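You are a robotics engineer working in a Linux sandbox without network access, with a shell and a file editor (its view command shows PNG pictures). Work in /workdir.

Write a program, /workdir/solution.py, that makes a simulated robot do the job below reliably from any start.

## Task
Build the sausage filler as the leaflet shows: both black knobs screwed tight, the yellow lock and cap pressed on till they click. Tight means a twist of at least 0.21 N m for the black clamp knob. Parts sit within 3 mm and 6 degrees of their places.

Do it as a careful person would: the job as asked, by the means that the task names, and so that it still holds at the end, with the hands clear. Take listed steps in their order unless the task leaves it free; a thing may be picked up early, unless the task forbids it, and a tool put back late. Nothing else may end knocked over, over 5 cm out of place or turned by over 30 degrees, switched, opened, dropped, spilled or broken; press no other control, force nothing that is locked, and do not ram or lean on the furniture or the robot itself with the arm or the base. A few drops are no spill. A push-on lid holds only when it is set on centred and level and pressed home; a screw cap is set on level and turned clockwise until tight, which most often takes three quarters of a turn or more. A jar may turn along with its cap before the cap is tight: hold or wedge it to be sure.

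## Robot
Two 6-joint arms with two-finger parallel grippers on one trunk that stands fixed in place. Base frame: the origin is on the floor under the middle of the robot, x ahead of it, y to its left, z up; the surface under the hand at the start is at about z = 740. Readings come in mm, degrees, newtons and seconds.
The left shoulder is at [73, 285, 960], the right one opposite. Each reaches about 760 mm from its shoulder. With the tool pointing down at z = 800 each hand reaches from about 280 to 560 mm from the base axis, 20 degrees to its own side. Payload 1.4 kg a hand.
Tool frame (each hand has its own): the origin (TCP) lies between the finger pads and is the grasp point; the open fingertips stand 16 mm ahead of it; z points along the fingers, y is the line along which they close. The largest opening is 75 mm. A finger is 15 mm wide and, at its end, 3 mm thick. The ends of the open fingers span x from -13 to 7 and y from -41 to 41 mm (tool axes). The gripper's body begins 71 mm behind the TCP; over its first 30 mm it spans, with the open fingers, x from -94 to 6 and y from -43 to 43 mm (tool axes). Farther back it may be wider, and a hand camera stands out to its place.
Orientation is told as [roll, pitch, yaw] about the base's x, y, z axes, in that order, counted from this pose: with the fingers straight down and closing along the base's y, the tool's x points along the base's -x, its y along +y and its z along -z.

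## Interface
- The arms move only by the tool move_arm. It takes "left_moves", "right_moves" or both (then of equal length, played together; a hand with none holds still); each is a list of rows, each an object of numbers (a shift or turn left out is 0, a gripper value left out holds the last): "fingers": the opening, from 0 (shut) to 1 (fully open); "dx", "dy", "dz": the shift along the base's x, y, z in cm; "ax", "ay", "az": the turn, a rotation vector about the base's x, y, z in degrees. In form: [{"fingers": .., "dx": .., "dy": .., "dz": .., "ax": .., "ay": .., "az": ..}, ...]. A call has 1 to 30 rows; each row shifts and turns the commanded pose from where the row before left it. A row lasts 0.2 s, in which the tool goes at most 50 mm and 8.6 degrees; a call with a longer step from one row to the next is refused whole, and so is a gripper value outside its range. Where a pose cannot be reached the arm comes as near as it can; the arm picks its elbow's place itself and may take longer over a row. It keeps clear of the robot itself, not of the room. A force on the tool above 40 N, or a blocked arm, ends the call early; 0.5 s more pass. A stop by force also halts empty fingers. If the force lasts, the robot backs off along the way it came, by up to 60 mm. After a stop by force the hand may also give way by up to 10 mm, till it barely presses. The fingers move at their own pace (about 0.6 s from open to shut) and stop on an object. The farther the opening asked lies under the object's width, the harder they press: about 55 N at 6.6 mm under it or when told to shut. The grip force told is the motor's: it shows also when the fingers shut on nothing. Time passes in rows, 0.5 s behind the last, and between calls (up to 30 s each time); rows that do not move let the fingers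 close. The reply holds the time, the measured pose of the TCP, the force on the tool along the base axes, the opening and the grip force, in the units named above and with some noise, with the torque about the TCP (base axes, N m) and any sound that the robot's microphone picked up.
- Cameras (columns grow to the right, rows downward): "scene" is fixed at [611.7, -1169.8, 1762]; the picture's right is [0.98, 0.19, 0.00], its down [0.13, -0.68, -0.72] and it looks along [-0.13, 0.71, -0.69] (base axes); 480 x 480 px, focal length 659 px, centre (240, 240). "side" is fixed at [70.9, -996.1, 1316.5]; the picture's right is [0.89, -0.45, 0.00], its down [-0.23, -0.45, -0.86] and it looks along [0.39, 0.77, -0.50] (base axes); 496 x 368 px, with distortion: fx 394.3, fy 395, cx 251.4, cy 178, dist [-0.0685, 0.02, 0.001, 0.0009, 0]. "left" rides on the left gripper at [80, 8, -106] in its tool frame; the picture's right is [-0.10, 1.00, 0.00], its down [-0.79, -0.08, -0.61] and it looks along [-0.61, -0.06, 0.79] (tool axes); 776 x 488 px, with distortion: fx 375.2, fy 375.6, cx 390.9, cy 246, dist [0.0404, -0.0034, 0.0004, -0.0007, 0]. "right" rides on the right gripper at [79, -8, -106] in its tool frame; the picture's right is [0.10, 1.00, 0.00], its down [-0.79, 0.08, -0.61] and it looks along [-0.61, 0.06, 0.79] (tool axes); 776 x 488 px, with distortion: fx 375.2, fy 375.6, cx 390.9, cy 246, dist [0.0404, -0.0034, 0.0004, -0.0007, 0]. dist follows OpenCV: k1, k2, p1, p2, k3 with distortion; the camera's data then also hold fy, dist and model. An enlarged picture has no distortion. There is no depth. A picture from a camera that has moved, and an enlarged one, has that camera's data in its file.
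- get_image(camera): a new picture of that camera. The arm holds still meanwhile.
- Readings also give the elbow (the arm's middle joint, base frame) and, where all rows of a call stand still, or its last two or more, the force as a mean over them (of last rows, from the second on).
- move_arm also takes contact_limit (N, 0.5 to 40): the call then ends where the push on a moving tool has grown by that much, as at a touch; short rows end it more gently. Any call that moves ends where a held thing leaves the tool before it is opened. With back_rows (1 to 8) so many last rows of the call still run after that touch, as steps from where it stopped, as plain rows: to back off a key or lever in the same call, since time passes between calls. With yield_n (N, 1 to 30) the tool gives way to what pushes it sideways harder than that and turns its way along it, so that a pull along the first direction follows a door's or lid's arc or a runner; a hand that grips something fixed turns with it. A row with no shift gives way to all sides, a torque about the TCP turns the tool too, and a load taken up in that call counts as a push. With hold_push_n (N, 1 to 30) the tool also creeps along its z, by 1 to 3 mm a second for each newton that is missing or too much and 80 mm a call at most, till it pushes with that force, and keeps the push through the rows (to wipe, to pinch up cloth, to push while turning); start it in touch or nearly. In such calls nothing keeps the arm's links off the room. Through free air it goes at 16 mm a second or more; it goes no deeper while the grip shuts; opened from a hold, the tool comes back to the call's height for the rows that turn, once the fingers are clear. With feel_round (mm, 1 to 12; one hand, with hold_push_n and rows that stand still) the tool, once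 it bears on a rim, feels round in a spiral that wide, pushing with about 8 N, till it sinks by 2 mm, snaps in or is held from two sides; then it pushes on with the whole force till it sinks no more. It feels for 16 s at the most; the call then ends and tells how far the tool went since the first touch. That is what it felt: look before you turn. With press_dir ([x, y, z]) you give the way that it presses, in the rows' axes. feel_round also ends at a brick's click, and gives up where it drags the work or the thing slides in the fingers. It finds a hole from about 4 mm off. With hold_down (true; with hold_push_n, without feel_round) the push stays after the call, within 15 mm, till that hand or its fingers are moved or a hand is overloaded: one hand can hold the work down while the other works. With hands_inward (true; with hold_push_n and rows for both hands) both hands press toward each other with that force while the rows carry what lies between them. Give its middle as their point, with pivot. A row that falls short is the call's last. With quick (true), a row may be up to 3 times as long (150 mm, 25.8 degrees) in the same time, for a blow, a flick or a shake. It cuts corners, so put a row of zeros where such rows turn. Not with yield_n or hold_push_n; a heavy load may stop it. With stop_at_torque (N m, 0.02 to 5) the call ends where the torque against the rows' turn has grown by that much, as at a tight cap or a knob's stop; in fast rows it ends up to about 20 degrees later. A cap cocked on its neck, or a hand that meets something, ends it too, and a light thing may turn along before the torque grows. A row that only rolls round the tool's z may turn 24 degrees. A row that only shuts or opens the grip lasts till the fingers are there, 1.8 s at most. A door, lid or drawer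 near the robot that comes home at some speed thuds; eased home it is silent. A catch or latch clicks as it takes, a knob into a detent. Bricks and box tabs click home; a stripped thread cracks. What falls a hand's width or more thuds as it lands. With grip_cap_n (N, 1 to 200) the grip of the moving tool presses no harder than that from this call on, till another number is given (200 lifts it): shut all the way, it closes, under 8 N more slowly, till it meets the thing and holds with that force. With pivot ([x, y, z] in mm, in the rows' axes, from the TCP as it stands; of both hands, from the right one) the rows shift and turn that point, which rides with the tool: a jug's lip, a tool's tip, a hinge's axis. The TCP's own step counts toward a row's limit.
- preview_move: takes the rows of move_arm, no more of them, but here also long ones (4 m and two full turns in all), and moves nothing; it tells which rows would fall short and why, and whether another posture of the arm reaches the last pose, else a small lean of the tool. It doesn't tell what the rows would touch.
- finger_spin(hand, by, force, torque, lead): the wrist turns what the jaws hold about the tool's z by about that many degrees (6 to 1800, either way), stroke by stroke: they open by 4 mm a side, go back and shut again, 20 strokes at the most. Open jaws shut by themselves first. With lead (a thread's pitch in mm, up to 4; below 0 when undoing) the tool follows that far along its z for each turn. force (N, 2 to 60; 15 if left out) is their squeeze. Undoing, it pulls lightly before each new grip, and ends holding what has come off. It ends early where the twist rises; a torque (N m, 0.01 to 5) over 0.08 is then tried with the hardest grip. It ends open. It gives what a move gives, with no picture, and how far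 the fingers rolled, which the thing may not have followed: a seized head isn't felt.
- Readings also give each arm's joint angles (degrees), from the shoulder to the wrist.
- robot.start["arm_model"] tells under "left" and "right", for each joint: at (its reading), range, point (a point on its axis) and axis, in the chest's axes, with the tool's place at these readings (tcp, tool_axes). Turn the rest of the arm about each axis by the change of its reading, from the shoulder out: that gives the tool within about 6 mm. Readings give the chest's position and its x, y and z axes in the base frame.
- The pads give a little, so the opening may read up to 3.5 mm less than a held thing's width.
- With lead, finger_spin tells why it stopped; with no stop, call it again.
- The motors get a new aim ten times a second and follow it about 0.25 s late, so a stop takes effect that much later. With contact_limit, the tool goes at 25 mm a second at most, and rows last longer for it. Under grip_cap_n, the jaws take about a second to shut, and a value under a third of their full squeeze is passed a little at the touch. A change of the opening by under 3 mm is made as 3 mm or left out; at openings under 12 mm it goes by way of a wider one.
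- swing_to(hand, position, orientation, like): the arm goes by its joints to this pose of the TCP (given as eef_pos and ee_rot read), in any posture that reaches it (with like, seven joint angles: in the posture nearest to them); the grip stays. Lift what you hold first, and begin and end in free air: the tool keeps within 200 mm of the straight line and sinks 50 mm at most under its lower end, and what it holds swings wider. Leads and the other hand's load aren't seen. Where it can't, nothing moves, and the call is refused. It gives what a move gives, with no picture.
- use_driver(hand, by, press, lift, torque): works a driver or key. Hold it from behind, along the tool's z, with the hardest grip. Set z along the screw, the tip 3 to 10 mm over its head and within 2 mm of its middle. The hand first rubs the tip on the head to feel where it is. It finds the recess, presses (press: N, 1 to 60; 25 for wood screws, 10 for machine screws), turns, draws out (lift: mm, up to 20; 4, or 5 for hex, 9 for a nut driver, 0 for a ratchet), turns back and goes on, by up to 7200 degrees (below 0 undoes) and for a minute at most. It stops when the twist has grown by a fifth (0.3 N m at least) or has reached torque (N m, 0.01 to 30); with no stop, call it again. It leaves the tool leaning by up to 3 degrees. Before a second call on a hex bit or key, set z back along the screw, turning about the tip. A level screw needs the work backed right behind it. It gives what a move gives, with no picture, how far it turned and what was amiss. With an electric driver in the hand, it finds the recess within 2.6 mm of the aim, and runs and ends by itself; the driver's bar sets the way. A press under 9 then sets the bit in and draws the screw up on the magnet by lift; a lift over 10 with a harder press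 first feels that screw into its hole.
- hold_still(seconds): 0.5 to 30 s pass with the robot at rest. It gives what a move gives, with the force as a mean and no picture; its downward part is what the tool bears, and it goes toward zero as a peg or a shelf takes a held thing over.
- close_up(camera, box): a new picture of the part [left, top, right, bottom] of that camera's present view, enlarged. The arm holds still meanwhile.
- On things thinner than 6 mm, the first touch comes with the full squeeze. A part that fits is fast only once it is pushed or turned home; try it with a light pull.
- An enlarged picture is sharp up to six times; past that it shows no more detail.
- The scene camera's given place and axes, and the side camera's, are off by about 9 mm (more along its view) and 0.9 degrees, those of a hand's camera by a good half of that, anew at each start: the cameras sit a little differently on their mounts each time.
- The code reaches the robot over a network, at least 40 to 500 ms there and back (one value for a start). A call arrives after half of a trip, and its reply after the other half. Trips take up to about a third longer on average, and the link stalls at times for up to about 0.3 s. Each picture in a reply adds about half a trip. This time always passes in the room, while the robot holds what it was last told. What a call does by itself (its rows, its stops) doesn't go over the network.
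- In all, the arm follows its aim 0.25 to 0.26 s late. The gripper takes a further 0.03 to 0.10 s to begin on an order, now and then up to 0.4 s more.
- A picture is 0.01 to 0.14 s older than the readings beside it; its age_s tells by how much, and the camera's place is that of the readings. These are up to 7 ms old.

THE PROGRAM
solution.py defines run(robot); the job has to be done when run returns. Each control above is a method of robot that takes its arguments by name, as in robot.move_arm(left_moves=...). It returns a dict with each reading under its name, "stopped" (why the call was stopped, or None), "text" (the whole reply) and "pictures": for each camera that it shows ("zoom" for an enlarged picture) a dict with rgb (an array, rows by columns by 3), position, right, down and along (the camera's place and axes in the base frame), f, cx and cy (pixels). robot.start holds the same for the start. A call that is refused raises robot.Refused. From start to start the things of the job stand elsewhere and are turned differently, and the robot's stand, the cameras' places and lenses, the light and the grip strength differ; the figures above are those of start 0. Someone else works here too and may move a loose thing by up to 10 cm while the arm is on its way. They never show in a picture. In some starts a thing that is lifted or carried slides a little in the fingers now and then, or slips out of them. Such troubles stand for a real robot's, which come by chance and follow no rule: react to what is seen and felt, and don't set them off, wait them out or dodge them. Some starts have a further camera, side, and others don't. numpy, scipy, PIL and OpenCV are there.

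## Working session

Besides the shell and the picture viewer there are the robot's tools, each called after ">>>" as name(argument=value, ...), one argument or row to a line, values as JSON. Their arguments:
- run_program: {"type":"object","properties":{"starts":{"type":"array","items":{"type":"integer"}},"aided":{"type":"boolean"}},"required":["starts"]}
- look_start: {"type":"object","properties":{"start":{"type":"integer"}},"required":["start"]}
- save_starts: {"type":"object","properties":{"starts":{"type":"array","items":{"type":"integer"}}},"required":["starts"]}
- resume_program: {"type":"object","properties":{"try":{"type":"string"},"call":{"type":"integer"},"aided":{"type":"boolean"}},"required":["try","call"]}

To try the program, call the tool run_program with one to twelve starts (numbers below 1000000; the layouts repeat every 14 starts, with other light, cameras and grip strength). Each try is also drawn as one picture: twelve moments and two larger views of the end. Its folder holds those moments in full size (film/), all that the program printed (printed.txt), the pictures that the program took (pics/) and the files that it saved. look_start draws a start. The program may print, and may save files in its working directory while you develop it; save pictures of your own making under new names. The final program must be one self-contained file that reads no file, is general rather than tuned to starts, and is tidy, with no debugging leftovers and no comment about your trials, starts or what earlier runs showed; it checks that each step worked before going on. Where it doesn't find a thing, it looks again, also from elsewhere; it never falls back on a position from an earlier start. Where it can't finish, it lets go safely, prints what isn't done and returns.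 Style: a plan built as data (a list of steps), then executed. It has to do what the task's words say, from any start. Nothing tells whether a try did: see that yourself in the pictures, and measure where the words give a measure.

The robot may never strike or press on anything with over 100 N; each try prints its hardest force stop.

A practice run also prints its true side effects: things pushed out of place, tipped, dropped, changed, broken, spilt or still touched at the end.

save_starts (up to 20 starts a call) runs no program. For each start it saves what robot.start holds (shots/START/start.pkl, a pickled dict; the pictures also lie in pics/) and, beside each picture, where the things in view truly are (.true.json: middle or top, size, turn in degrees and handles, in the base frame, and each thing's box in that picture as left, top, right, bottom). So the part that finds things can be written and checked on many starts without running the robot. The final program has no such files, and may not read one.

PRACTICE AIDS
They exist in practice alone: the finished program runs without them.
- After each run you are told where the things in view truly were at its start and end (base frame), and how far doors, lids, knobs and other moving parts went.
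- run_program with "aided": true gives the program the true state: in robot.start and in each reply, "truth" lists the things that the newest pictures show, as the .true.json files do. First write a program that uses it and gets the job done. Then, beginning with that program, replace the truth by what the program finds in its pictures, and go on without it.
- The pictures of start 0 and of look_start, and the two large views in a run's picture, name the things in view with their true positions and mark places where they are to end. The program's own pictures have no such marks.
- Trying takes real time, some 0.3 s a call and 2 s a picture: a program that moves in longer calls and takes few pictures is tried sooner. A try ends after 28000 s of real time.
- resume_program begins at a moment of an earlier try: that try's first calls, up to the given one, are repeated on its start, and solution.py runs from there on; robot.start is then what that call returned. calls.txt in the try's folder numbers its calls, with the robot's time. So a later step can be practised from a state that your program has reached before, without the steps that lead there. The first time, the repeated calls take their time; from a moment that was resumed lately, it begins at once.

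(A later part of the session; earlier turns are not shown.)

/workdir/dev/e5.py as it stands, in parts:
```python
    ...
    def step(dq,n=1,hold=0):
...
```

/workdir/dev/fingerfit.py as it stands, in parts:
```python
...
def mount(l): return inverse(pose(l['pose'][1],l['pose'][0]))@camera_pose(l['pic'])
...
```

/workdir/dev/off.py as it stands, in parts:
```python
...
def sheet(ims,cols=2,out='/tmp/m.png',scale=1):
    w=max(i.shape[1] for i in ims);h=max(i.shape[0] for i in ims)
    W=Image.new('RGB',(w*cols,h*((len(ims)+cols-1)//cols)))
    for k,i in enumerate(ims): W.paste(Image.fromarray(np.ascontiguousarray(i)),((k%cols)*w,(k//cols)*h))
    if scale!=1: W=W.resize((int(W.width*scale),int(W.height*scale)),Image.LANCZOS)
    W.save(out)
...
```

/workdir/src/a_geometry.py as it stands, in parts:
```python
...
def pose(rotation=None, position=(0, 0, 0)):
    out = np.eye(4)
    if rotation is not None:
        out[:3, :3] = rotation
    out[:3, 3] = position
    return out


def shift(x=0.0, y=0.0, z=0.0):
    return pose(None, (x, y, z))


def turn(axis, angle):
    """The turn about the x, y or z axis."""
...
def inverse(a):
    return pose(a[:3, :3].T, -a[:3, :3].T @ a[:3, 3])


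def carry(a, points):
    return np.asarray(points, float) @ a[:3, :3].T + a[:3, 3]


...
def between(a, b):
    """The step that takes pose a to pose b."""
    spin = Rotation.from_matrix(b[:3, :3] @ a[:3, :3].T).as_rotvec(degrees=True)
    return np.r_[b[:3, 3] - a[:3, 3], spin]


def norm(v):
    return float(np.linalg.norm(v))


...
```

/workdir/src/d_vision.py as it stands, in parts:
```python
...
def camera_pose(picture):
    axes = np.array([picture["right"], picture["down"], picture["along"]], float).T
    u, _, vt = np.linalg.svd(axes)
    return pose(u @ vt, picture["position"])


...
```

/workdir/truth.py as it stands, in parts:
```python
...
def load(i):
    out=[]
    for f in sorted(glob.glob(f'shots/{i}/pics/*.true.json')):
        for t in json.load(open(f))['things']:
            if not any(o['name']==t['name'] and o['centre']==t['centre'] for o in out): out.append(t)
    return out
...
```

View /tmp/m.png

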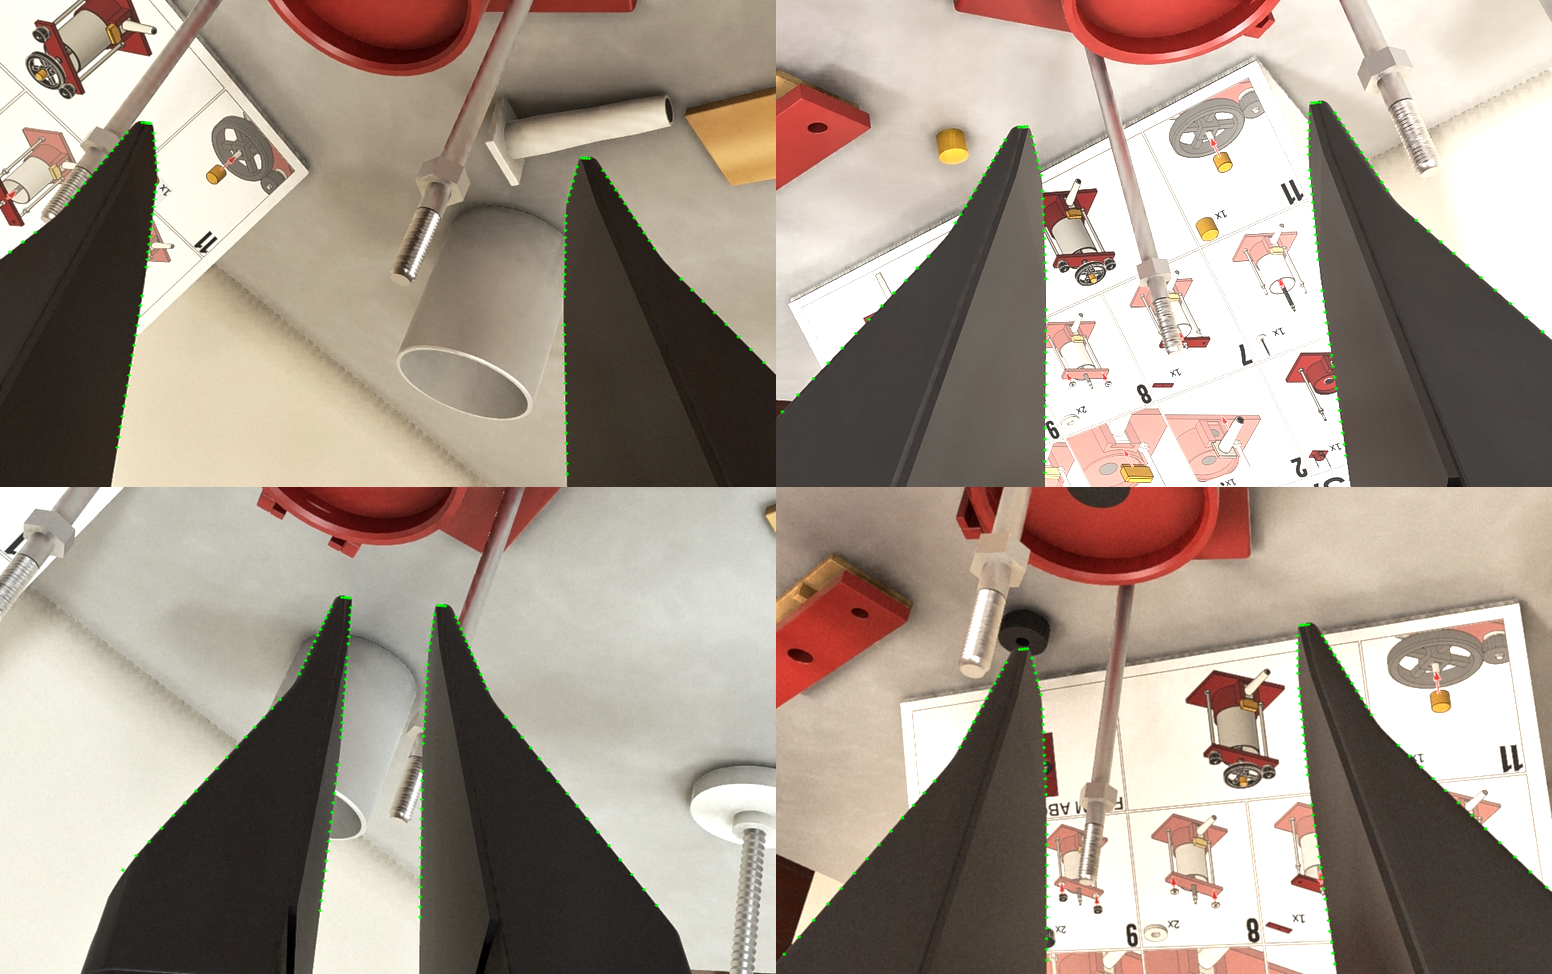

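```bash
cd /workdir
cat > src/e_arm.py <<'EOF'


# ---------------------------------------------------------------- the arms

SHOULDER = np.array([60.0, 300.0, 960.0])
REACH_OUT, UPPER_ARM, FOREARM, WRIST, ELBOW_BEND = 20.0, 264.0, 252.2, 74.1, 13.76
TOOL = np.array([44.0, 0.0, 166.2])
LOWEST = np.array([-148.0, -88.0, 2.0, -88.0, 2.0, -118.0])
HIGHEST = np.array([173.0, 118.0, 175.0, 88.0, 178.0, 118.0])
PLAY = np.array([0.35, 0.9, 0.75, 0.55, 0.6, 0.52])
BACKLASH = np.array([0.16, 0.07, 0.02, 0.02, 0.05, 0.06])
FINGERS_DOWN = np.diag([-1.0, 1.0, -1.0, 1.0])
WIDEST = 75.0


def turns(axis, angles):
    i, j = ((1, 2), (2, 0), (0, 1))[axis]
    angles = np.radians(angles)
    out = np.zeros(np.shape(angles) + (3, 3))
    out[..., axis, axis] = 1
    out[..., i, i] = out[..., j, j] = np.cos(angles)
    out[..., j, i] = np.sin(angles)
    out[..., i, j] = -out[..., j, i]
    return out


def chain(side, joints):
    """The tool's poses, and the places of the shoulder, the elbow and the two wrist joints."""
    q = np.moveaxis(np.asarray(joints, float), -1, 0)
    swing = turns(2, -side * q[0])
    shoulder = SHOULDER * (1, side, 1) + REACH_OUT * swing[..., 0]
    elbow = shoulder + UPPER_ARM * (swing @ turns(1, q[1]))[..., 2]
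    wrist = elbow + FOREARM * (swing @ turns(1, q[1] + q[2] - ELBOW_BEND))[..., 2]
    pitch = swing @ turns(1, q[1] + q[2] + q[3])
    knuckle = wrist + WRIST * pitch[..., 2]
    tool = np.zeros(q.shape[1:] + (4, 4))
    tool[..., :3, :3] = pitch @ turns(0, side * (90 - q[4])) @ turns(2, -side * q[5])
    tool[..., :3, 3] = knuckle + tool[..., :3, :3] @ TOOL
    tool[..., 3, 3] = 1
    return tool, np.stack([shoulder, elbow, wrist, knuckle], -2)


def solve(side, tools):
    """The joint angles that give the tool's poses; NaN where they are out of reach."""
    tools = np.asarray(tools, float)
    knuckle = tools[..., :3, 3] - tools[..., :3, :3] @ TOOL - SHOULDER * (1, side, 1)
    swing = np.degrees(np.arctan2(knuckle[..., 1], knuckle[..., 0]))
    rest = turns(2, -swing) @ tools[..., :3, :3]
    pitch = np.degrees(np.arctan2(rest[..., 0, 2], rest[..., 2, 2])) % 360
    rest = turns(1, -pitch) @ rest
    sway = np.degrees(np.arctan2(-rest[..., 1, 2], rest[..., 2, 2]))
    spin = np.degrees(np.arctan2(-rest[..., 0, 1], rest[..., 0, 0]))
    out = np.hypot(knuckle[..., 0], knuckle[..., 1]) - REACH_OUT - WRIST * np.sin(np.radians(pitch))
    up = knuckle[..., 2] - WRIST * np.cos(np.radians(pitch))
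    cosine = (out ** 2 + up ** 2 - UPPER_ARM ** 2 - FOREARM ** 2) / (2 * UPPER_ARM * FOREARM)
    bend = np.arccos(np.where(np.abs(cosine) <= 1, cosine, np.nan))
    lift = np.degrees(np.arctan2(out, up) - np.arctan2(FOREARM * np.sin(bend), UPPER_ARM + FOREARM * np.cos(bend)))
    elbow = np.degrees(bend) + ELBOW_BEND
    return np.stack([-side * swing, lift, elbow, pitch - lift - elbow, 90 - side * sway, -side * spin], -1)


def headroom(joints):
    """How many degrees the joints keep from their limits and from a stretched elbow."""
    lowest = np.maximum(LOWEST, (-80, -88, ELBOW_BEND + 8, -88, 12, -118))
    highest = np.minimum(HIGHEST, (100, 118, 175, 88, 168, 118))
    return np.nan_to_num(np.minimum(joints - lowest, highest - joints).min(-1), nan=-90)


def hand_at(position, heading=0.0, tilt=0.0):
    """A tool pose with the camera looking along the heading and the fingers tilted that way."""
    return shift(*position) @ turn("z", heading) @ turn("y", -tilt) @ FINGERS_DOWN


class Arm:
    """What is known of one arm. Its joints' readings are off by the offsets and lag their aim by the play."""

    def __init__(self, name, start):
        self.name, self.side = name, 1 if name == "left" else -1
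        self.offsets = np.zeros(6)
        self.rising, self.falling = PLAY.copy(), -PLAY
        self.held, self.grip = None, None
        self.aim = None
        self.read(start, True)
        self.mount = inverse(chain(self.side, self.reading)[0]) @ camera_pose(start["pictures"][name])

    def read(self, reply, reset):
        rotation = Rotation.from_euler("xyz", reply[self.name + "_ee_rot"], degrees=True).as_matrix()
        self.reading = solve(self.side, pose(rotation, reply[self.name + "_eef_pos"]) @ FINGERS_DOWN)
        if np.isnan(self.reading).any():
            self.reading = np.delete(np.array(reply[self.name + "_joint angles"], float), 2)
        if reset:
            self.aim = self.reading.copy()
        self.opening = float(reply[self.name + "_gripper_width"])
        self.force = np.array(reply[self.name + "_force"], float)
        self.torque = np.array(reply[self.name + "_ft_torque"], float)
        self.sensed = self.reading + BACKLASH * np.clip((self.reading - self.aim) / (0.7 * PLAY), -1, 1)
        if self.held is not None:
            self.held.at = self.tool @ self.grip

    @property
    def joints(self):
        return self.sensed + self.offsets

    @property
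    def tool(self):
        return chain(self.side, self.joints)[0]

    @property
    def shoulder(self):
        return SHOULDER * (1, self.side, 1)

    def aims(self, path, dead=0.06):
        """The aims that draw the joints along a path of true joint angles in spite of their friction."""
        moves = np.diff(np.vstack([self.joints, path]), axis=0)
        lead, done, out = self.aim + self.offsets - self.joints, np.zeros(6), []
        for joints, move in zip(path, moves):
            done = np.where(done * move < 0, 0, done) + move
            lead = np.where(done > dead, self.rising + BACKLASH, np.where(done < -dead, self.falling - BACKLASH, lead))
            out.append(joints - self.offsets + lead)
        return np.array(out)

    def rows(self, aims):
        tools = chain(self.side, np.vstack([self.aim, aims]))[0]
        steps = [between(a, b) * (0.1, 0.1, 0.1, 1, 1, 1) for a, b in zip(tools, tools[1:])]
        return [dict(zip(("dx", "dy", "dz", "ax", "ay", "az"), step.tolist())) for step in steps]


def paced(side, paths, pace):
    """Spreads joint paths of equal length over rows, with a soft start and end; pace is in mm a row."""
    costs = []
    for arm_side, path in zip(side, paths):
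        tools = chain(arm_side, path)[0]
        steps = np.array([between(a, b) for a, b in zip(tools, tools[1:])])
        costs += [np.linalg.norm(steps[:, :3], axis=1), 6.5 * np.linalg.norm(steps[:, 3:], axis=1),
                  5.0 * np.abs(np.diff(path, axis=0)).max(1)]
    covered = np.r_[0, np.cumsum(np.max(costs, 0) + 1e-9)]
    count = int(np.ceil(covered[-1] / pace))
    speeds = np.r_[0.35, 0.7, np.ones(count - 2), 0.7, 0.35] if count > 2 else np.ones(max(count, 1))
    marks = np.cumsum(speeds) / speeds.sum() * covered[-1]
    return [np.stack([np.interp(marks, covered, column) for column in path.T], 1) for path in paths]


def joined(*corners):
    """A fine path through joint angles."""
    parts = [np.linspace(a, b, int(np.abs(b - a).max() / 2) + 2)[1:] for a, b in zip(corners, corners[1:])]
    return np.vstack([corners[0], *parts])
EOF
cat > dev/e7.py <<'EOF'
import pickle
def run(robot):
    arms={h:Arm(h,robot.start) for h in ('left','right')}; log=[]; moves=[]
    def send(aims,hold=0):
        rows={a.name+'_moves':a.rows(x)+[{}]*hold for a,x in aims.items()}
        n=len(next(iter(rows.values())))
        for i in range(0,n,30): r=robot.move_arm(**{k:v[i:i+30] for k,v in rows.items()})
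        bad='commanded pose is now' in r['text'] or r['stopped']
        if bad: print(r['text'][-300:])
        for a,x in aims.items(): a.aim=x[-1]
        for a in arms.values(): a.read(r,bad)
    def go(T,hold=1):
        A=list(T); n=max(len(joined(a.joints,T[a])) for a in A)
        P=paced([a.side for a in A],[np.linspace(a.joints,T[a],n) for a in A],35)
        send({a:a.aims(p) for a,p in zip(A,P)},hold)
    def ring(a,b,r,z,t): return solve(a.side,hand_at(a.shoulder*(1,1,0)+(r*np.cos(np.radians(b)),r*np.sin(np.radians(b)),z),b,t))
    def rec(a,kind,pic,**k): log.append(dict(h=a.name,kind=kind,pic=pic,sensed=a.sensed,reading=a.reading,aim=a.aim,opening=a.opening,mount=a.mount,**k))
    T={}
    def tr(r):
        for t in r.get('truth') or []: T[t['name'],tuple(t['centre'])]=t
    tr(robot.start)
    for b,r,z,t in ((0,260,1000,-18),(-45,260,1000,-18),(-35,410,1000,8),(0,410,1000,8),(35,410,1000,8),(45,260,1000,-18)):
        go({a:ring(a,b,r,z,t) for a in arms.values()})
        for a in arms.values():
            rep=robot.get_image(camera=a.name); tr(rep); rec(a,'survey',rep['pictures'][a.name])
    go({a:ring(a,0,260,1000,-18) for a in arms.values()})
    B=[np.r_[t['centre'][:2],790] for t in T.values() if t['name']=='sausage filler base'][0]
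    def zoom(a,X,size):
        c=carry(inverse(a.tool@a.mount),X); u,v=390.9+375.2*c[0]/c[2],246+375.6*c[1]/c[2]; z=float(np.clip(488/(size*375/c[2]),1,6))
        w,h=388/z,244/z; u=float(np.clip(u,w,776-w)); v=float(np.clip(v,h,488-h))
        return robot.close_up(camera=a.name,box=[u-w,v-h,u+w,v+h])['pictures']['zoom']
    rng=np.random.default_rng(0)
    def looks(a,X,dist):
        C=[]
        for i in range(3000):
            R=hand_at((0,0,0),rng.uniform(-110,110),rng.uniform(-45,25))@turn('x',rng.uniform(-25,25))
            ray=a.mount[:3,:3]@(0,-0.3,1); ray/=norm(ray)
            C.append(pose(R[:3,:3],X-R[:3,:3]@(a.mount[:3,3]+rng.uniform(*dist)*ray)))
        C=np.array(C); q=solve(a.side,C)
        ok=(headroom(q)>10)&(C[:,2,3]>990)&(C[:,0,3]>250)&(C[:,0,3]<560)&(C[:,1,3]*a.side>-90)&(carry(np.eye(4),[c[:3,:3]@(-94,0,-52)+c[:3,3] for c in C])[:,2]>985)
        return q[ok]
    def safe(a,q):
        t=chain(a.side,np.linspace(a.joints,q,9))[0]; return t[:,2,3].min()>972
    for a in arms.values():
        o=arms['left' if a.side<0 else 'right']; go({o:ring(o,o.side*25,260,1000,-18)})
        Q=looks(a,B,(280,560)); used=[a.joints]
        for i in range(4):
            if not len(Q): break
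            d=np.min([np.linalg.norm((Q-u)*(1,1,.5,1,1.5,.7),axis=1) for u in used],0)
            for k in np.argsort(-d)[:200]:
                if safe(a,Q[k]):
                    go({a:Q[k]}); used.append(Q[k]); rec(a,'base',zoom(a,B,260)); break
        for t in T.values():
            X=np.array(t['centre'],float)
            if t['name'] in('sausage filler base',) or (X[1]*a.side<0) or t['name'] not in SEL: continue
            Q=looks(a,X,(280,520))
            if not len(Q): continue
            used=[]
            for i in range(2):
                eye=(chain(a.side,Q)[0]@a.mount)[:,:3,3]-X; dist=np.linalg.norm(eye,axis=1)
                d=-dist/600+(np.min([np.linalg.norm(eye/dist[:,None]-u,axis=1) for u in used],0) if used else 0)
                for k in np.argsort(-d)[:200]:
                    if safe(a,Q[k]):
                        go({a:Q[k]}); used.append(eye[k]/dist[k]); rec(a,'part',zoom(a,X,max(t['size'])*1.1+60),truth=t); break
        go({a:ring(a,a.side*25,260,1000,-18)})
    pickle.dump(dict(log=log,truth=list(T.values())),open('log.pkl','wb'))
SEL=('filling nozzle','yellow nozzle lock','blue sealing ring','filler barrel','piston','red bridge','hand wheel','yellow spindle cap','black clamp knob','nylon washer')
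EOF
cat src/a_geometry.py src/b_shapes.py src/d_vision.py src/e_arm.py dev/e7.py > solution.py
python3 - <<'EOF'
exec(open('/workdir/solution.py').read())
import pickle
s=pickle.load(open('/workdir/shots/0/start.pkl','rb'))
for h in('left','right'):
    a=Arm(h,s); print(a.reading,s[h+'_joint angles'],a.mount.round(3))
    for r,z,t in((260,1000,-18),(410,1000,8)): q=solve(a.side,hand_at(a.shoulder*(1,1,0)+(r,0,z),0,t)); print(q,headroom(q),(chain(a.side,q)[0]@a.mount)[:3,3])
EOF
```

```text
[48.25666415 24.58992379 74.38590813 80.33508813 90.45296372 47.35254398] [48.3, 24.5, 0.0, 74.5, 80.2, 90.5, 47.4] [[-9.70000e-02 -7.87000e-01 -6.09000e-01  7.94740e+01]
 [ 9.95000e-01 -7.70000e-02 -6.00000e-02  8.26000e+00]
 [ 0.00000e+00 -6.12000e-01  7.91000e-01 -1.05949e+02]
 [ 0.00000e+00  0.00000e+00  0.00000e+00  1.00000e+00]]
[-0.         23.24879157 77.69775577 97.05345266 90.          0.        ] -9.053452656660824 [ 277.15552378  308.25984519 1125.32284634]
[-0.         36.97173649 49.92344441 85.1048191  90.          0.        ] 2.895180896696047 [ 376.55371999  308.25984519 1093.85764598]
[  7.78137817   2.29647513 103.11477567  74.6488364   89.68953346
   7.48147718] [7.7, 2.3, 0.0, 103.1, 74.7, 89.6, 7.5] [[ 9.70000e-02 -7.88000e-01 -6.08000e-01  7.95280e+01]
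 [ 9.95000e-01  7.60000e-02  6.00000e-02 -7.32800e+00]
 [-1.00000e-03 -6.11000e-01  7.92000e-01 -1.06301e+02]
 [ 0.00000e+00  0.00000e+00  0.00000e+00  1.00000e+00]]
[ 0.         23.24879157 77.69775577 97.05345266 90.         -0.        ] -9.053452656660824 [ 277.21329475 -307.32818558 1125.6739255 ]
[ 0.         36.97173649 49.92344441 85.1048191  90.         -0.        ] 2.895180896696047 [ 376.45174122 -307.32818558 1094.19851896]
```

```bash
cd /workdir; python3 - <<'EOF'
exec(open('/workdir/solution.py').read())
for z in (985,1000,1030,1060):
    out=[]
    for r in (180,220,260,300,340,380,420,460):
        ts=[t for t in range(-30,50) if headroom(solve(1,hand_at((60+r,300,z),0,t)))>=4]
        out.append((r,ts[0] if ts else None))
    print(z,out)
EOF
```

```text
985 [(180, -10), (220, -9), (260, -7), (300, -4), (340, -1), (380, 3), (420, 8), (460, 13)]
1000 [(180, -4), (220, -5), (260, -3), (300, -1), (340, 2), (380, 6), (420, 10), (460, 16)]
1030 [(180, 6), (220, 4), (260, 4), (300, 5), (340, 8), (380, 11), (420, 15), (460, 20)]
1060 [(180, 15), (220, 12), (260, 11), (300, 12), (340, 14), (380, 16), (420, 20), (460, 25)]
```

```bash
cd /workdir; sed -i 's/260,1000,-18/200,990,-6/g; s/410,1000,8/410,990,10/g' dev/e7.py; cat src/a_geometry.py src/b_shapes.py src/d_vision.py src/e_arm.py dev/e7.py > solution.py
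```

```text
(no output)
```

>>> run_program(
  starts=[0,1,2,5,6,7,10,12],
  aided=true,
)

```text
start 0: the program ran to its end; ended at 242 s after 99 calls; force stops 0; side effects: none; picture: runs/012_start0/film.png
truly, at the start (base frame, mm): sausage filler base middle [525.0, -126.0, 841.0], turned -24.0 degrees; filling nozzle middle [523.0, 26.0, 753.0], turned -100.0 degrees; blue sealing ring middle [420.0, 264.0, 756.0], turned -80.0 degrees; filler barrel middle [641.0, 125.0, 795.0], turned 160.0 degrees; piston middle [631.0, 299.0, 829.0], turned 65.0 degrees; red bridge middle [580.0, -393.0, 761.0], turned -79.0 degrees; nylon washer middle [453.0, -368.0, 742.0], turned 61.0 degrees; nylon washer middle [318.0, -423.0, 742.0], turned 117.0 degrees; hand wheel middle [402.0, -561.0, 747.0], turned 2.0 degrees; yellow nozzle lock middle [297.0, -84.0, 746.0], turned 175.0 degrees; black clamp knob middle [373.0, -207.0, 748.0], turned 1.0 degrees; black clamp knob middle [638.0, -260.0, 748.0], turned -173.0 degrees; yellow spindle cap middle [344.0, -153.0, 748.0], turned -119.0 degrees; washer rest middle [390.0, -290.0, 747.0], turned -90.0 degrees; nozzle rest middle [430.0, 70.0, 748.0], turned -90.0 degrees; lock rest middle [390.0, 160.0, 746.0], turned -90.0 degrees
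truly, at the end (base frame, mm): sausage filler base middle [525.0, -126.0, 841.0], turned -24.0 degrees; filling nozzle middle [523.0, 26.0, 753.0], turned -100.0 degrees; blue sealing ring middle [420.0, 264.0, 756.0], turned -80.0 degrees; filler barrel middle [641.0, 125.0, 795.0], turned 160.0 degrees; piston middle [631.0, 299.0, 829.0], turned 65.0 degrees; red bridge middle [580.0, -393.0, 761.0], turned -79.0 degrees; nylon washer middle [453.0, -368.0, 742.0], turned 61.0 degrees; nylon washer middle [318.0, -423.0, 742.0], turned 117.0 degrees; hand wheel middle [402.0, -561.0, 747.0], turned 2.0 degrees; yellow nozzle lock middle [297.0, -84.0, 746.0], turned 175.0 degrees; black clamp knob middle [373.0, -207.0, 748.0], turned 1.0 degrees; black clamp knob middle [638.0, -260.0, 748.0], turned -173.0 degrees; yellow spindle cap middle [344.0, -153.0, 748.0], turned -119.0 degrees; washer rest middle [390.0, -290.0, 747.0], turned -90.0 degrees; seal board middle [420.0, 264.0, 747.0], turned -80.0 degrees; lock rest middle [390.0, 160.0, 746.0], turned -90.0 degrees

start 1: the program ran to its end; ended at 242 s after 104 calls; force stops 0; side effects: none; picture: runs/012_start1/film.png
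truly, at the start (base frame, mm): sausage filler base middle [628.0, 18.0, 841.0], turned 117.0 degrees; filling nozzle middle [362.0, 250.0, 753.0], turned -151.0 degrees; blue sealing ring middle [472.0, 436.0, 756.0], turned -92.0 degrees; filler barrel middle [711.0, 269.0, 795.0], turned -87.0 degrees; piston middle [603.0, 468.0, 829.0], turned 171.0 degrees; red bridge middle [690.0, -201.0, 761.0], turned -94.0 degrees; nylon washer middle [390.0, -120.0, 742.0], turned 51.0 degrees; nylon washer middle [349.0, -279.0, 742.0], turned -119.0 degrees; hand wheel middle [462.0, -336.0, 747.0], turned -156.0 degrees; yellow nozzle lock middle [385.0, 143.0, 746.0], turned 2.0 degrees; black clamp knob middle [409.0, -39.0, 748.0], turned -16.0 degrees; black clamp knob middle [517.0, -130.0, 748.0], turned 10.0 degrees; yellow spindle cap middle [524.0, -224.0, 748.0], turned -111.0 degrees; washer rest middle [440.0, -140.0, 747.0], turned -90.0 degrees; nozzle rest middle [480.0, 220.0, 748.0], turned -90.0 degrees; lock rest middle [440.0, 310.0, 746.0], turned -90.0 degrees
truly, at the end (base frame, mm): sausage filler base middle [628.0, 18.0, 841.0], turned 117.0 degrees; filling nozzle middle [362.0, 250.0, 753.0], turned -151.0 degrees; blue sealing ring middle [472.0, 436.0, 756.0], turned -92.0 degrees; filler barrel middle [711.0, 269.0, 795.0], turned -87.0 degrees; piston middle [603.0, 468.0, 829.0], turned 171.0 degrees; red bridge middle [690.0, -201.0, 761.0], turned -94.0 degrees; nylon washer middle [390.0, -120.0, 742.0], turned 51.0 degrees; nylon washer middle [349.0, -279.0, 742.0], turned -119.0 degrees; hand wheel middle [462.0, -336.0, 747.0], turned -156.0 degrees; yellow nozzle lock middle [385.0, 143.0, 746.0], turned 2.0 degrees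; black clamp knob middle [409.0, -39.0, 748.0], turned -16.0 degrees; black clamp knob middle [517.0, -130.0, 748.0], turned 10.0 degrees; yellow spindle cap middle [524.0, -224.0, 748.0], turned -111.0 degrees; lock rest middle [440.0, 310.0, 746.0], turned -90.0 degrees; seal board middle [472.0, 436.0, 747.0], turned -92.0 degrees; nozzle rest middle [480.0, 220.0, 748.0], turned -90.0 degrees

start 2: the program ran to its end; ended at 207 s after 86 calls; force stops 0; side effects: none; picture: runs/012_start2/film.png
truly, at the start (base frame, mm): sausage filler base middle [399.0, -200.0, 841.0], turned 6.0 degrees; filling nozzle middle [223.0, -71.0, 753.0], turned -180.0 degrees; blue sealing ring middle [434.0, 220.0, 756.0], turned -61.0 degrees; filler barrel middle [675.0, -46.0, 795.0], turned 122.0 degrees; piston middle [571.0, 132.0, 829.0], turned 86.0 degrees; red bridge middle [438.0, -487.0, 761.0], turned -120.0 degrees; nylon washer middle [456.0, -364.0, 742.0], turned -70.0 degrees; nylon washer middle [222.0, -260.0, 742.0], turned -176.0 degrees; hand wheel middle [297.0, -608.0, 747.0], turned 117.0 degrees; yellow nozzle lock middle [379.0, 97.0, 746.0], turned 86.0 degrees; black clamp knob middle [209.0, -207.0, 748.0], turned -174.0 degrees; black clamp knob middle [561.0, -263.0, 748.0], turned -161.0 degrees; yellow spindle cap middle [526.0, -366.0, 748.0], turned -60.0 degrees; lock rest middle [290.0, 60.0, 746.0], turned -90.0 degrees; nozzle rest middle [330.0, -30.0, 748.0], turned -90.0 degrees; washer rest middle [290.0, -390.0, 747.0], turned -90.0 degrees
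truly, at the end (base frame, mm): sausage filler base middle [399.0, -200.0, 841.0], turned 6.0 degrees; filling nozzle middle [223.0, -71.0, 753.0], turned -180.0 degrees; blue sealing ring middle [434.0, 220.0, 756.0], turned -61.0 degrees; filler barrel middle [675.0, -46.0, 795.0], turned 122.0 degrees; piston middle [571.0, 132.0, 829.0], turned 86.0 degrees; red bridge middle [438.0, -487.0, 761.0], turned -120.0 degrees; nylon washer middle [456.0, -364.0, 742.0], turned -70.0 degrees; nylon washer middle [222.0, -260.0, 742.0], turned -176.0 degrees; hand wheel middle [297.0, -608.0, 747.0], turned 117.0 degrees; yellow nozzle lock middle [379.0, 97.0, 746.0], turned 86.0 degrees; black clamp knob middle [209.0, -207.0, 748.0], turned -174.0 degrees; black clamp knob middle [561.0, -263.0, 748.0], turned -161.0 degrees; yellow spindle cap middle [526.0, -366.0, 748.0], turned -60.0 degrees; washer rest middle [290.0, -390.0, 747.0], turned -90.0 degrees; bridge rest middle [438.0, -487.0, 748.0], turned -120.0 degrees; seal board middle [434.0, 220.0, 747.0], turned -61.0 degrees

start 5: the program ran to its end; ended at 196 s after 86 calls; force stops 0; side effects: none; picture: runs/012_start5/film.png
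truly, at the start (base frame, mm): sausage filler base middle [538.0, 209.0, 841.0], turned -137.0 degrees; filling nozzle middle [397.0, 20.0, 753.0], turned 82.0 degrees; blue sealing ring middle [246.0, 312.0, 756.0], turned -47.0 degrees; filler barrel middle [454.0, 382.0, 795.0], turned -108.0 degrees; piston middle [277.0, 468.0, 829.0], turned -9.0 degrees; red bridge middle [605.0, -39.0, 761.0], turned -23.0 degrees; nylon washer middle [464.0, -83.0, 742.0], turned -53.0 degrees; nylon washer middle [654.0, -292.0, 751.0], turned -75.0 degrees; hand wheel middle [612.0, -270.0, 747.0], turned -62.0 degrees; yellow nozzle lock middle [348.0, -65.0, 746.0], turned -178.0 degrees; black clamp knob middle [229.0, 74.0, 748.0], turned -92.0 degrees; black clamp knob middle [473.0, 84.0, 748.0], turned -107.0 degrees; yellow spindle cap middle [707.0, 66.0, 748.0], turned 44.0 degrees; nozzle rest middle [325.0, 141.0, 748.0], turned -45.0 degrees; lock rest middle [233.0, 177.0, 746.0], turned -45.0 degrees; seal board middle [246.0, 312.0, 747.0], turned -47.0 degrees
truly, at the end (base frame, mm): sausage filler base middle [538.0, 209.0, 841.0], turned -137.0 degrees; filling nozzle middle [397.0, 20.0, 753.0], turned 82.0 degrees; blue sealing ring middle [246.0, 312.0, 756.0], turned -47.0 degrees; filler barrel middle [454.0, 382.0, 795.0], turned -108.0 degrees; piston middle [277.0, 468.0, 829.0], turned -9.0 degrees; red bridge middle [605.0, -39.0, 761.0], turned -23.0 degrees; nylon washer middle [464.0, -83.0, 742.0], turned -53.0 degrees; nylon washer middle [654.0, -292.0, 751.0], turned -75.0 degrees; hand wheel middle [612.0, -270.0, 747.0], turned -62.0 degrees; yellow nozzle lock middle [348.0, -65.0, 746.0], turned -178.0 degrees; black clamp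 knob middle [229.0, 74.0, 748.0], turned -92.0 degrees; black clamp knob middle [473.0, 84.0, 748.0], turned -107.0 degrees; yellow spindle cap middle [707.0, 66.0, 748.0], turned 44.0 degrees; seal board middle [246.0, 312.0, 747.0], turned -47.0 degrees; lock rest middle [233.0, 177.0, 746.0], turned -45.0 degrees; nozzle rest middle [325.0, 141.0, 748.0], turned -45.0 degrees

start 6: the program ran to its end; ended at 242 s after 103 calls; force stops 0; side effects: none; picture: runs/012_start6/film.png
truly, at the start (base frame, mm): sausage filler base middle [577.0, -36.0, 841.0], turned 105.0 degrees; filling nozzle middle [304.0, -78.0, 753.0], turned 175.0 degrees; blue sealing ring middle [344.0, 358.0, 756.0], turned -107.0 degrees; filler barrel middle [586.0, 172.0, 795.0], turned -57.0 degrees; piston middle [529.0, 322.0, 829.0], turned -133.0 degrees; red bridge middle [572.0, -250.0, 761.0], turned -103.0 degrees; nylon washer middle [320.0, 13.0, 746.0], turned 7.0 degrees; nylon washer middle [440.0, -92.0, 742.0], turned -21.0 degrees; hand wheel middle [369.0, -391.0, 747.0], turned -180.0 degrees; yellow nozzle lock middle [423.0, 220.0, 746.0], turned -128.0 degrees; black clamp knob middle [478.0, -283.0, 748.0], turned 123.0 degrees; black clamp knob middle [417.0, -40.0, 748.0], turned -69.0 degrees; yellow spindle cap middle [515.0, -463.0, 748.0], turned -138.0 degrees; washer rest middle [340.0, -240.0, 747.0], turned -90.0 degrees; nozzle rest middle [329.0, 45.0, 748.0], turned -107.0 degrees; lock rest middle [340.0, 210.0, 746.0], turned -90.0 degrees
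truly, at the end (base frame, mm): sausage filler base middle [577.0, -36.0, 841.0], turned 105.0 degrees; filling nozzle middle [304.0, -78.0, 753.0], turned 175.0 degrees; blue sealing ring middle [344.0, 358.0, 756.0], turned -107.0 degrees; filler barrel middle [586.0, 172.0, 795.0], turned -57.0 degrees; piston middle [529.0, 322.0, 829.0], turned -133.0 degrees; red bridge middle [572.0, -250.0, 761.0], turned -103.0 degrees; nylon washer middle [320.0, 13.0, 746.0], turned 7.0 degrees; nylon washer middle [440.0, -92.0, 742.0], turned -21.0 degrees; hand wheel middle [369.0, -391.0, 747.0], turned -180.0 degrees; yellow nozzle lock middle [423.0, 220.0, 746.0], turned -128.0 degrees; black clamp knob middle [478.0, -283.0, 748.0], turned 123.0 degrees; black clamp knob middle [417.0, -40.0, 748.0], turned -69.0 degrees; yellow spindle cap middle [515.0, -463.0, 748.0], turned -138.0 degrees; seal board middle [344.0, 358.0, 747.0], turned -107.0 degrees; washer rest middle [340.0, -240.0, 747.0], turned -90.0 degrees; lock rest middle [340.0, 210.0, 746.0], turned -90.0 degrees

start 7: the program ran to its end; ended at 229 s after 95 calls; force stops 0; side effects: none; picture: runs/012_start7/film.png
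truly, at the start (base frame, mm): sausage filler base middle [472.0, -152.0, 841.0], turned -169.0 degrees; filling nozzle middle [627.0, 202.0, 753.0], turned -56.0 degrees; blue sealing ring middle [420.0, 210.0, 756.0], turned -90.0 degrees; filler barrel middle [717.0, -98.0, 795.0], turned -141.0 degrees; piston middle [733.0, 66.0, 829.0], turned -169.0 degrees; red bridge middle [552.0, -345.0, 761.0], turned -91.0 degrees; nylon washer middle [378.0, -499.0, 742.0], turned -166.0 degrees; nylon washer middle [598.0, -631.0, 742.0], turned -103.0 degrees; hand wheel middle [512.0, -507.0, 747.0], turned 92.0 degrees; yellow nozzle lock middle [355.0, 19.0, 746.0], turned 3.0 degrees; black clamp knob middle [640.0, -285.0, 748.0], turned -176.0 degrees; black clamp knob middle [732.0, -233.0, 748.0], turned 148.0 degrees; yellow spindle cap middle [357.0, -314.0, 748.0], turned -162.0 degrees; washer rest middle [440.0, -340.0, 747.0], turned -90.0 degrees; lock rest middle [440.0, 110.0, 746.0], turned -90.0 degrees; nozzle rest middle [480.0, 20.0, 748.0], turned -90.0 degrees
truly, at the end (base frame, mm): sausage filler base middle [472.0, -152.0, 841.0], turned -169.0 degrees; filling nozzle middle [627.0, 202.0, 753.0], turned -56.0 degrees; blue sealing ring middle [420.0, 210.0, 756.0], turned -90.0 degrees; filler barrel middle [717.0, -98.0, 795.0], turned -141.0 degrees; piston middle [733.0, 66.0, 829.0], turned -169.0 degrees; red bridge middle [552.0, -345.0, 761.0], turned -91.0 degrees; nylon washer middle [378.0, -499.0, 742.0], turned -166.0 degrees; nylon washer middle [598.0, -631.0, 742.0], turned -103.0 degrees; hand wheel middle [512.0, -507.0, 747.0], turned 92.0 degrees; yellow nozzle lock middle [355.0, 19.0, 746.0], turned 3.0 degrees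; black clamp knob middle [640.0, -285.0, 748.0], turned -176.0 degrees; black clamp knob middle [732.0, -233.0, 748.0], turned 148.0 degrees; yellow spindle cap middle [357.0, -314.0, 748.0], turned -162.0 degrees; washer rest middle [440.0, -340.0, 747.0], turned -90.0 degrees; seal board middle [420.0, 210.0, 747.0], turned -90.0 degrees; bridge rest middle [552.0, -345.0, 748.0], turned -91.0 degrees

start 10: the program ran to its end; ended at 264 s after 100 calls; force stops 0; side effects: none; picture: runs/012_start10/film.png
truly, at the start (base frame, mm): sausage filler base middle [514.0, -11.0, 841.0], turned 89.0 degrees; filling nozzle middle [671.0, 83.0, 753.0], turned -144.0 degrees; blue sealing ring middle [436.0, 406.0, 756.0], turned -106.0 degrees; filler barrel middle [551.0, 248.0, 795.0], turned -100.0 degrees; piston middle [756.0, 229.0, 829.0], turned 97.0 degrees; red bridge middle [636.0, -253.0, 761.0], turned -92.0 degrees; nylon washer middle [535.0, -156.0, 742.0], turned 67.0 degrees; nylon washer middle [427.0, -284.0, 742.0], turned -111.0 degrees; hand wheel middle [610.0, -418.0, 747.0], turned -68.0 degrees; yellow nozzle lock middle [560.0, 158.0, 746.0], turned 146.0 degrees; black clamp knob middle [326.0, -80.0, 748.0], turned -132.0 degrees; black clamp knob middle [391.0, -19.0, 748.0], turned 70.0 degrees; yellow spindle cap middle [387.0, 41.0, 748.0], turned 173.0 degrees; washer rest middle [390.0, -190.0, 747.0], turned -90.0 degrees; nozzle rest middle [430.0, 170.0, 748.0], turned -90.0 degrees; lock rest middle [390.0, 260.0, 746.0], turned -90.0 degrees
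truly, at the end (base frame, mm): sausage filler base middle [514.0, -11.0, 841.0], turned 89.0 degrees; filling nozzle middle [671.0, 83.0, 753.0], turned -144.0 degrees; blue sealing ring middle [436.0, 406.0, 756.0], turned -106.0 degrees; filler barrel middle [551.0, 248.0, 795.0], turned -100.0 degrees; piston middle [756.0, 229.0, 829.0], turned 97.0 degrees; red bridge middle [636.0, -253.0, 761.0], turned -92.0 degrees; nylon washer middle [535.0, -156.0, 742.0], turned 67.0 degrees; nylon washer middle [427.0, -284.0, 742.0], turned -111.0 degrees; hand wheel middle [610.0, -418.0, 747.0], turned -68.0 degrees; yellow nozzle lock middle [560.0, 158.0, 746.0], turned 146.0 degrees; black clamp knob middle [326.0, -80.0, 748.0], turned -132.0 degrees; black clamp knob middle [391.0, -19.0, 748.0], turned 70.0 degrees; yellow spindle cap middle [387.0, 41.0, 748.0], turned 173.0 degrees; lock rest middle [390.0, 260.0, 746.0], turned -90.0 degrees; seal board middle [436.0, 406.0, 747.0], turned -106.0 degrees; washer rest middle [390.0, -190.0, 747.0], turned -90.0 degrees

start 12: the program ran to its end; ended at 216 s after 96 calls; force stops 0; side effects: none; picture: runs/012_start12/film.png
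truly, at the start (base frame, mm): sausage filler base middle [515.0, -150.0, 841.0], turned -90.0 degrees; filling nozzle middle [713.0, -99.0, 753.0], turned 99.0 degrees; blue sealing ring middle [414.0, 255.0, 756.0], turned -68.0 degrees; filler barrel middle [363.0, -158.0, 795.0], turned -177.0 degrees; piston middle [597.0, 29.0, 829.0], turned 157.0 degrees; red bridge middle [564.0, -402.0, 761.0], turned -86.0 degrees; nylon washer middle [348.0, -46.0, 742.0], turned 108.0 degrees; nylon washer middle [327.0, -505.0, 742.0], turned 58.0 degrees; hand wheel middle [363.0, -552.0, 747.0], turned 58.0 degrees; yellow nozzle lock middle [685.0, 146.0, 746.0], turned -19.0 degrees; black clamp knob middle [451.0, -312.0, 748.0], turned -161.0 degrees; black clamp knob middle [576.0, -595.0, 748.0], turned -179.0 degrees; yellow spindle cap middle [564.0, -283.0, 748.0], turned 61.0 degrees; lock rest middle [390.0, 110.0, 746.0], turned -90.0 degrees; nozzle rest middle [430.0, 20.0, 748.0], turned -90.0 degrees; washer rest middle [390.0, -340.0, 747.0], turned -90.0 degrees
truly, at the end (base frame, mm): sausage filler base middle [515.0, -150.0, 841.0], turned -90.0 degrees; filling nozzle middle [713.0, -99.0, 753.0], turned 99.0 degrees; blue sealing ring middle [414.0, 255.0, 756.0], turned -68.0 degrees; filler barrel middle [363.0, -158.0, 795.0], turned -177.0 degrees; piston middle [597.0, 29.0, 829.0], turned 157.0 degrees; red bridge middle [564.0, -402.0, 761.0], turned -86.0 degrees; nylon washer middle [348.0, -46.0, 742.0], turned 108.0 degrees; nylon washer middle [327.0, -505.0, 742.0], turned 58.0 degrees; hand wheel middle [363.0, -552.0, 747.0], turned 58.0 degrees; yellow nozzle lock middle [685.0, 146.0, 746.0], turned -19.0 degrees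; black clamp knob middle [451.0, -312.0, 748.0], turned -161.0 degrees; black clamp knob middle [576.0, -595.0, 748.0], turned -179.0 degrees; yellow spindle cap middle [564.0, -283.0, 748.0], turned 61.0 degrees; washer rest middle [390.0, -340.0, 747.0], turned -90.0 degrees; seal board middle [414.0, 255.0, 747.0], turned -68.0 degrees; lock rest middle [390.0, 110.0, 746.0], turned -90.0 degrees
```

```bash
cd /workdir; ls runs | tail -9; python3 - <<'EOF'
exec(open('dev/off.py').read())
L=pickle.load(open('runs/012_start5/log.pkl','rb'))['log']
S=[l for l in L if l['kind']=='survey']
print([(l['kind'],l['h']) for l in L][12:])
sheet([l['pic']['rgb'][::-1,::-1] for h in('left','right') for l in S if l['h']==h],cols=3,scale=0.62)
EOF
```

```text
011_start8
012_start0
012_start1
012_start10
012_start12
012_start2
012_start5
012_start6
012_start7
[('base', 'left'), ('base', 'left'), ('base', 'left'), ('base', 'left'), ('part', 'left'), ('part', 'left'), ('part', 'left'), ('part', 'left'), ('part', 'left'), ('part', 'left'), ('part', 'left'), ('part', 'left'), ('part', 'left'), ('part', 'left'), ('base', 'right'), ('base', 'right'), ('base', 'right'), ('base', 'right'), ('part', 'right'), ('part', 'right'), ('part', 'right'), ('part', 'right'), ('part', 'right'), ('part', 'right'), ('part', 'right'), ('part', 'right'), ('part', 'right'), ('part', 'right')]
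```

View /tmp/m.png

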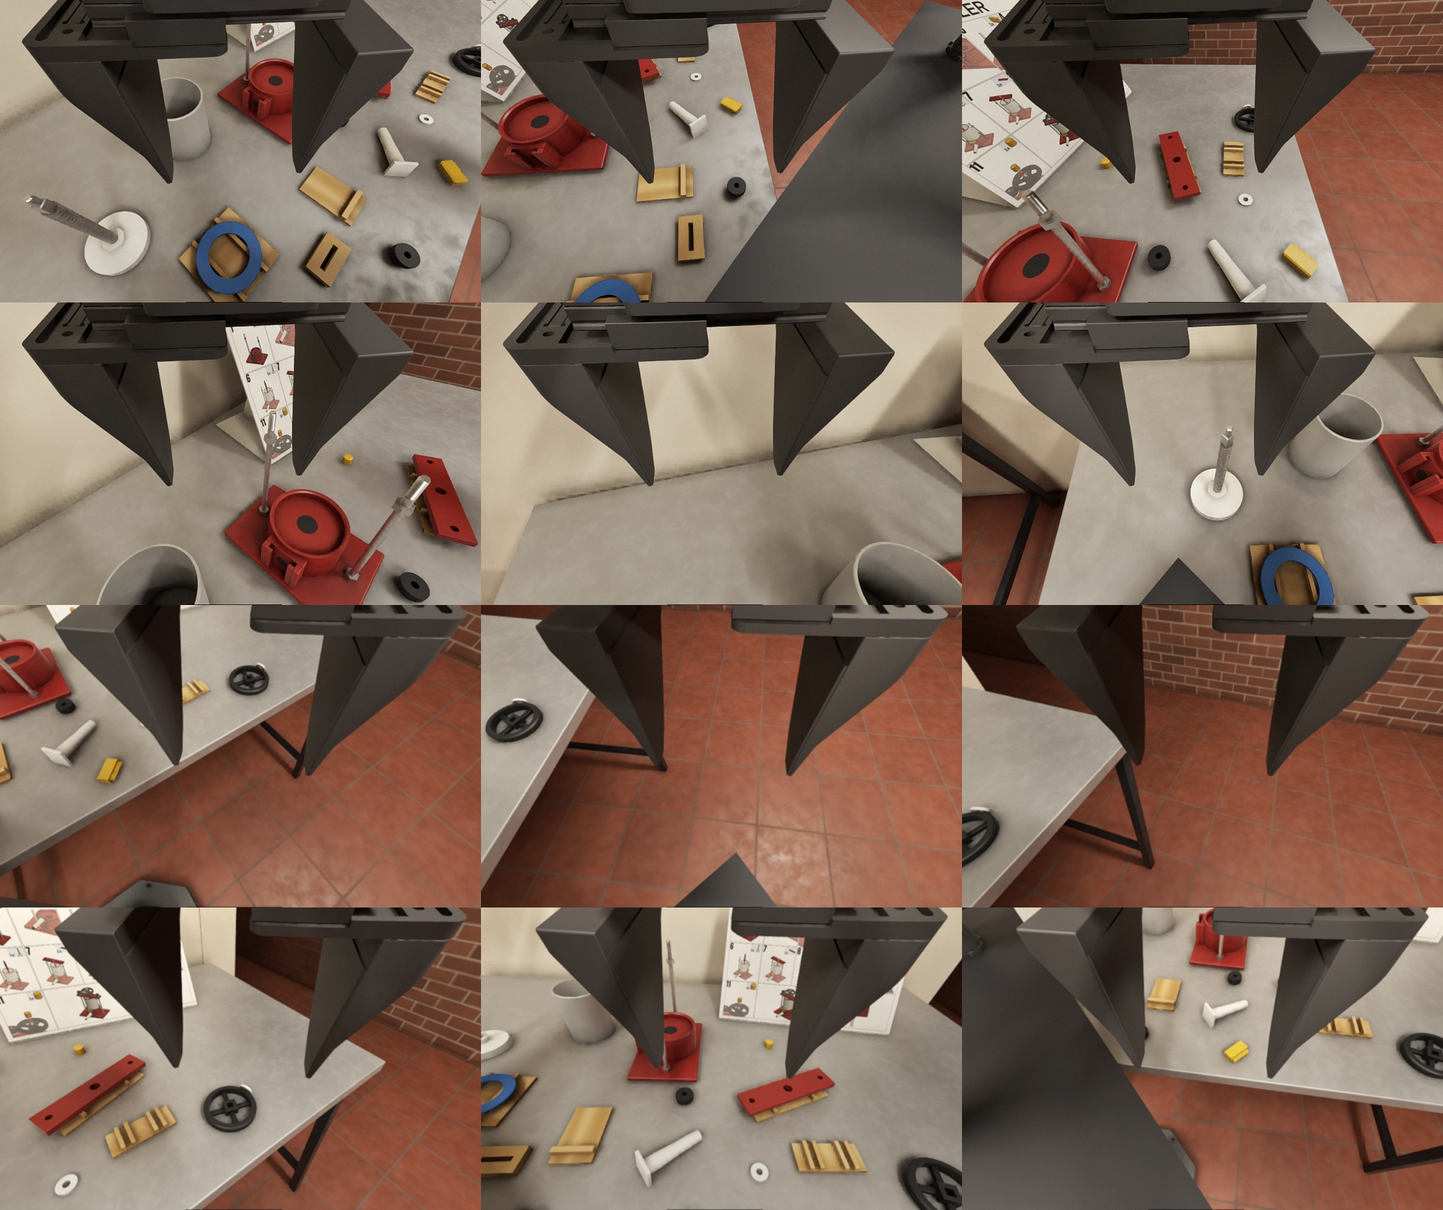

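```bash
cd /workdir; python3 - <<'EOF'
exec(open('dev/off.py').read())
ims=[]
for st in (0,1,6,10):
    L=pickle.load(open(f'runs/012_start{st}/log.pkl','rb'))['log']
    for l in L:
        if l['kind']=='part' and l['truth']['name'] in('filling nozzle','yellow nozzle lock'): ims.append((l['truth']['name'],l['pic']['rgb'][::-1,::-1][60:430,170:610]))
ims.sort(key=lambda x:x[0])
sheet([i for n,i in ims],cols=4,scale=0.85)
EOF
```

```text
(no output)
```

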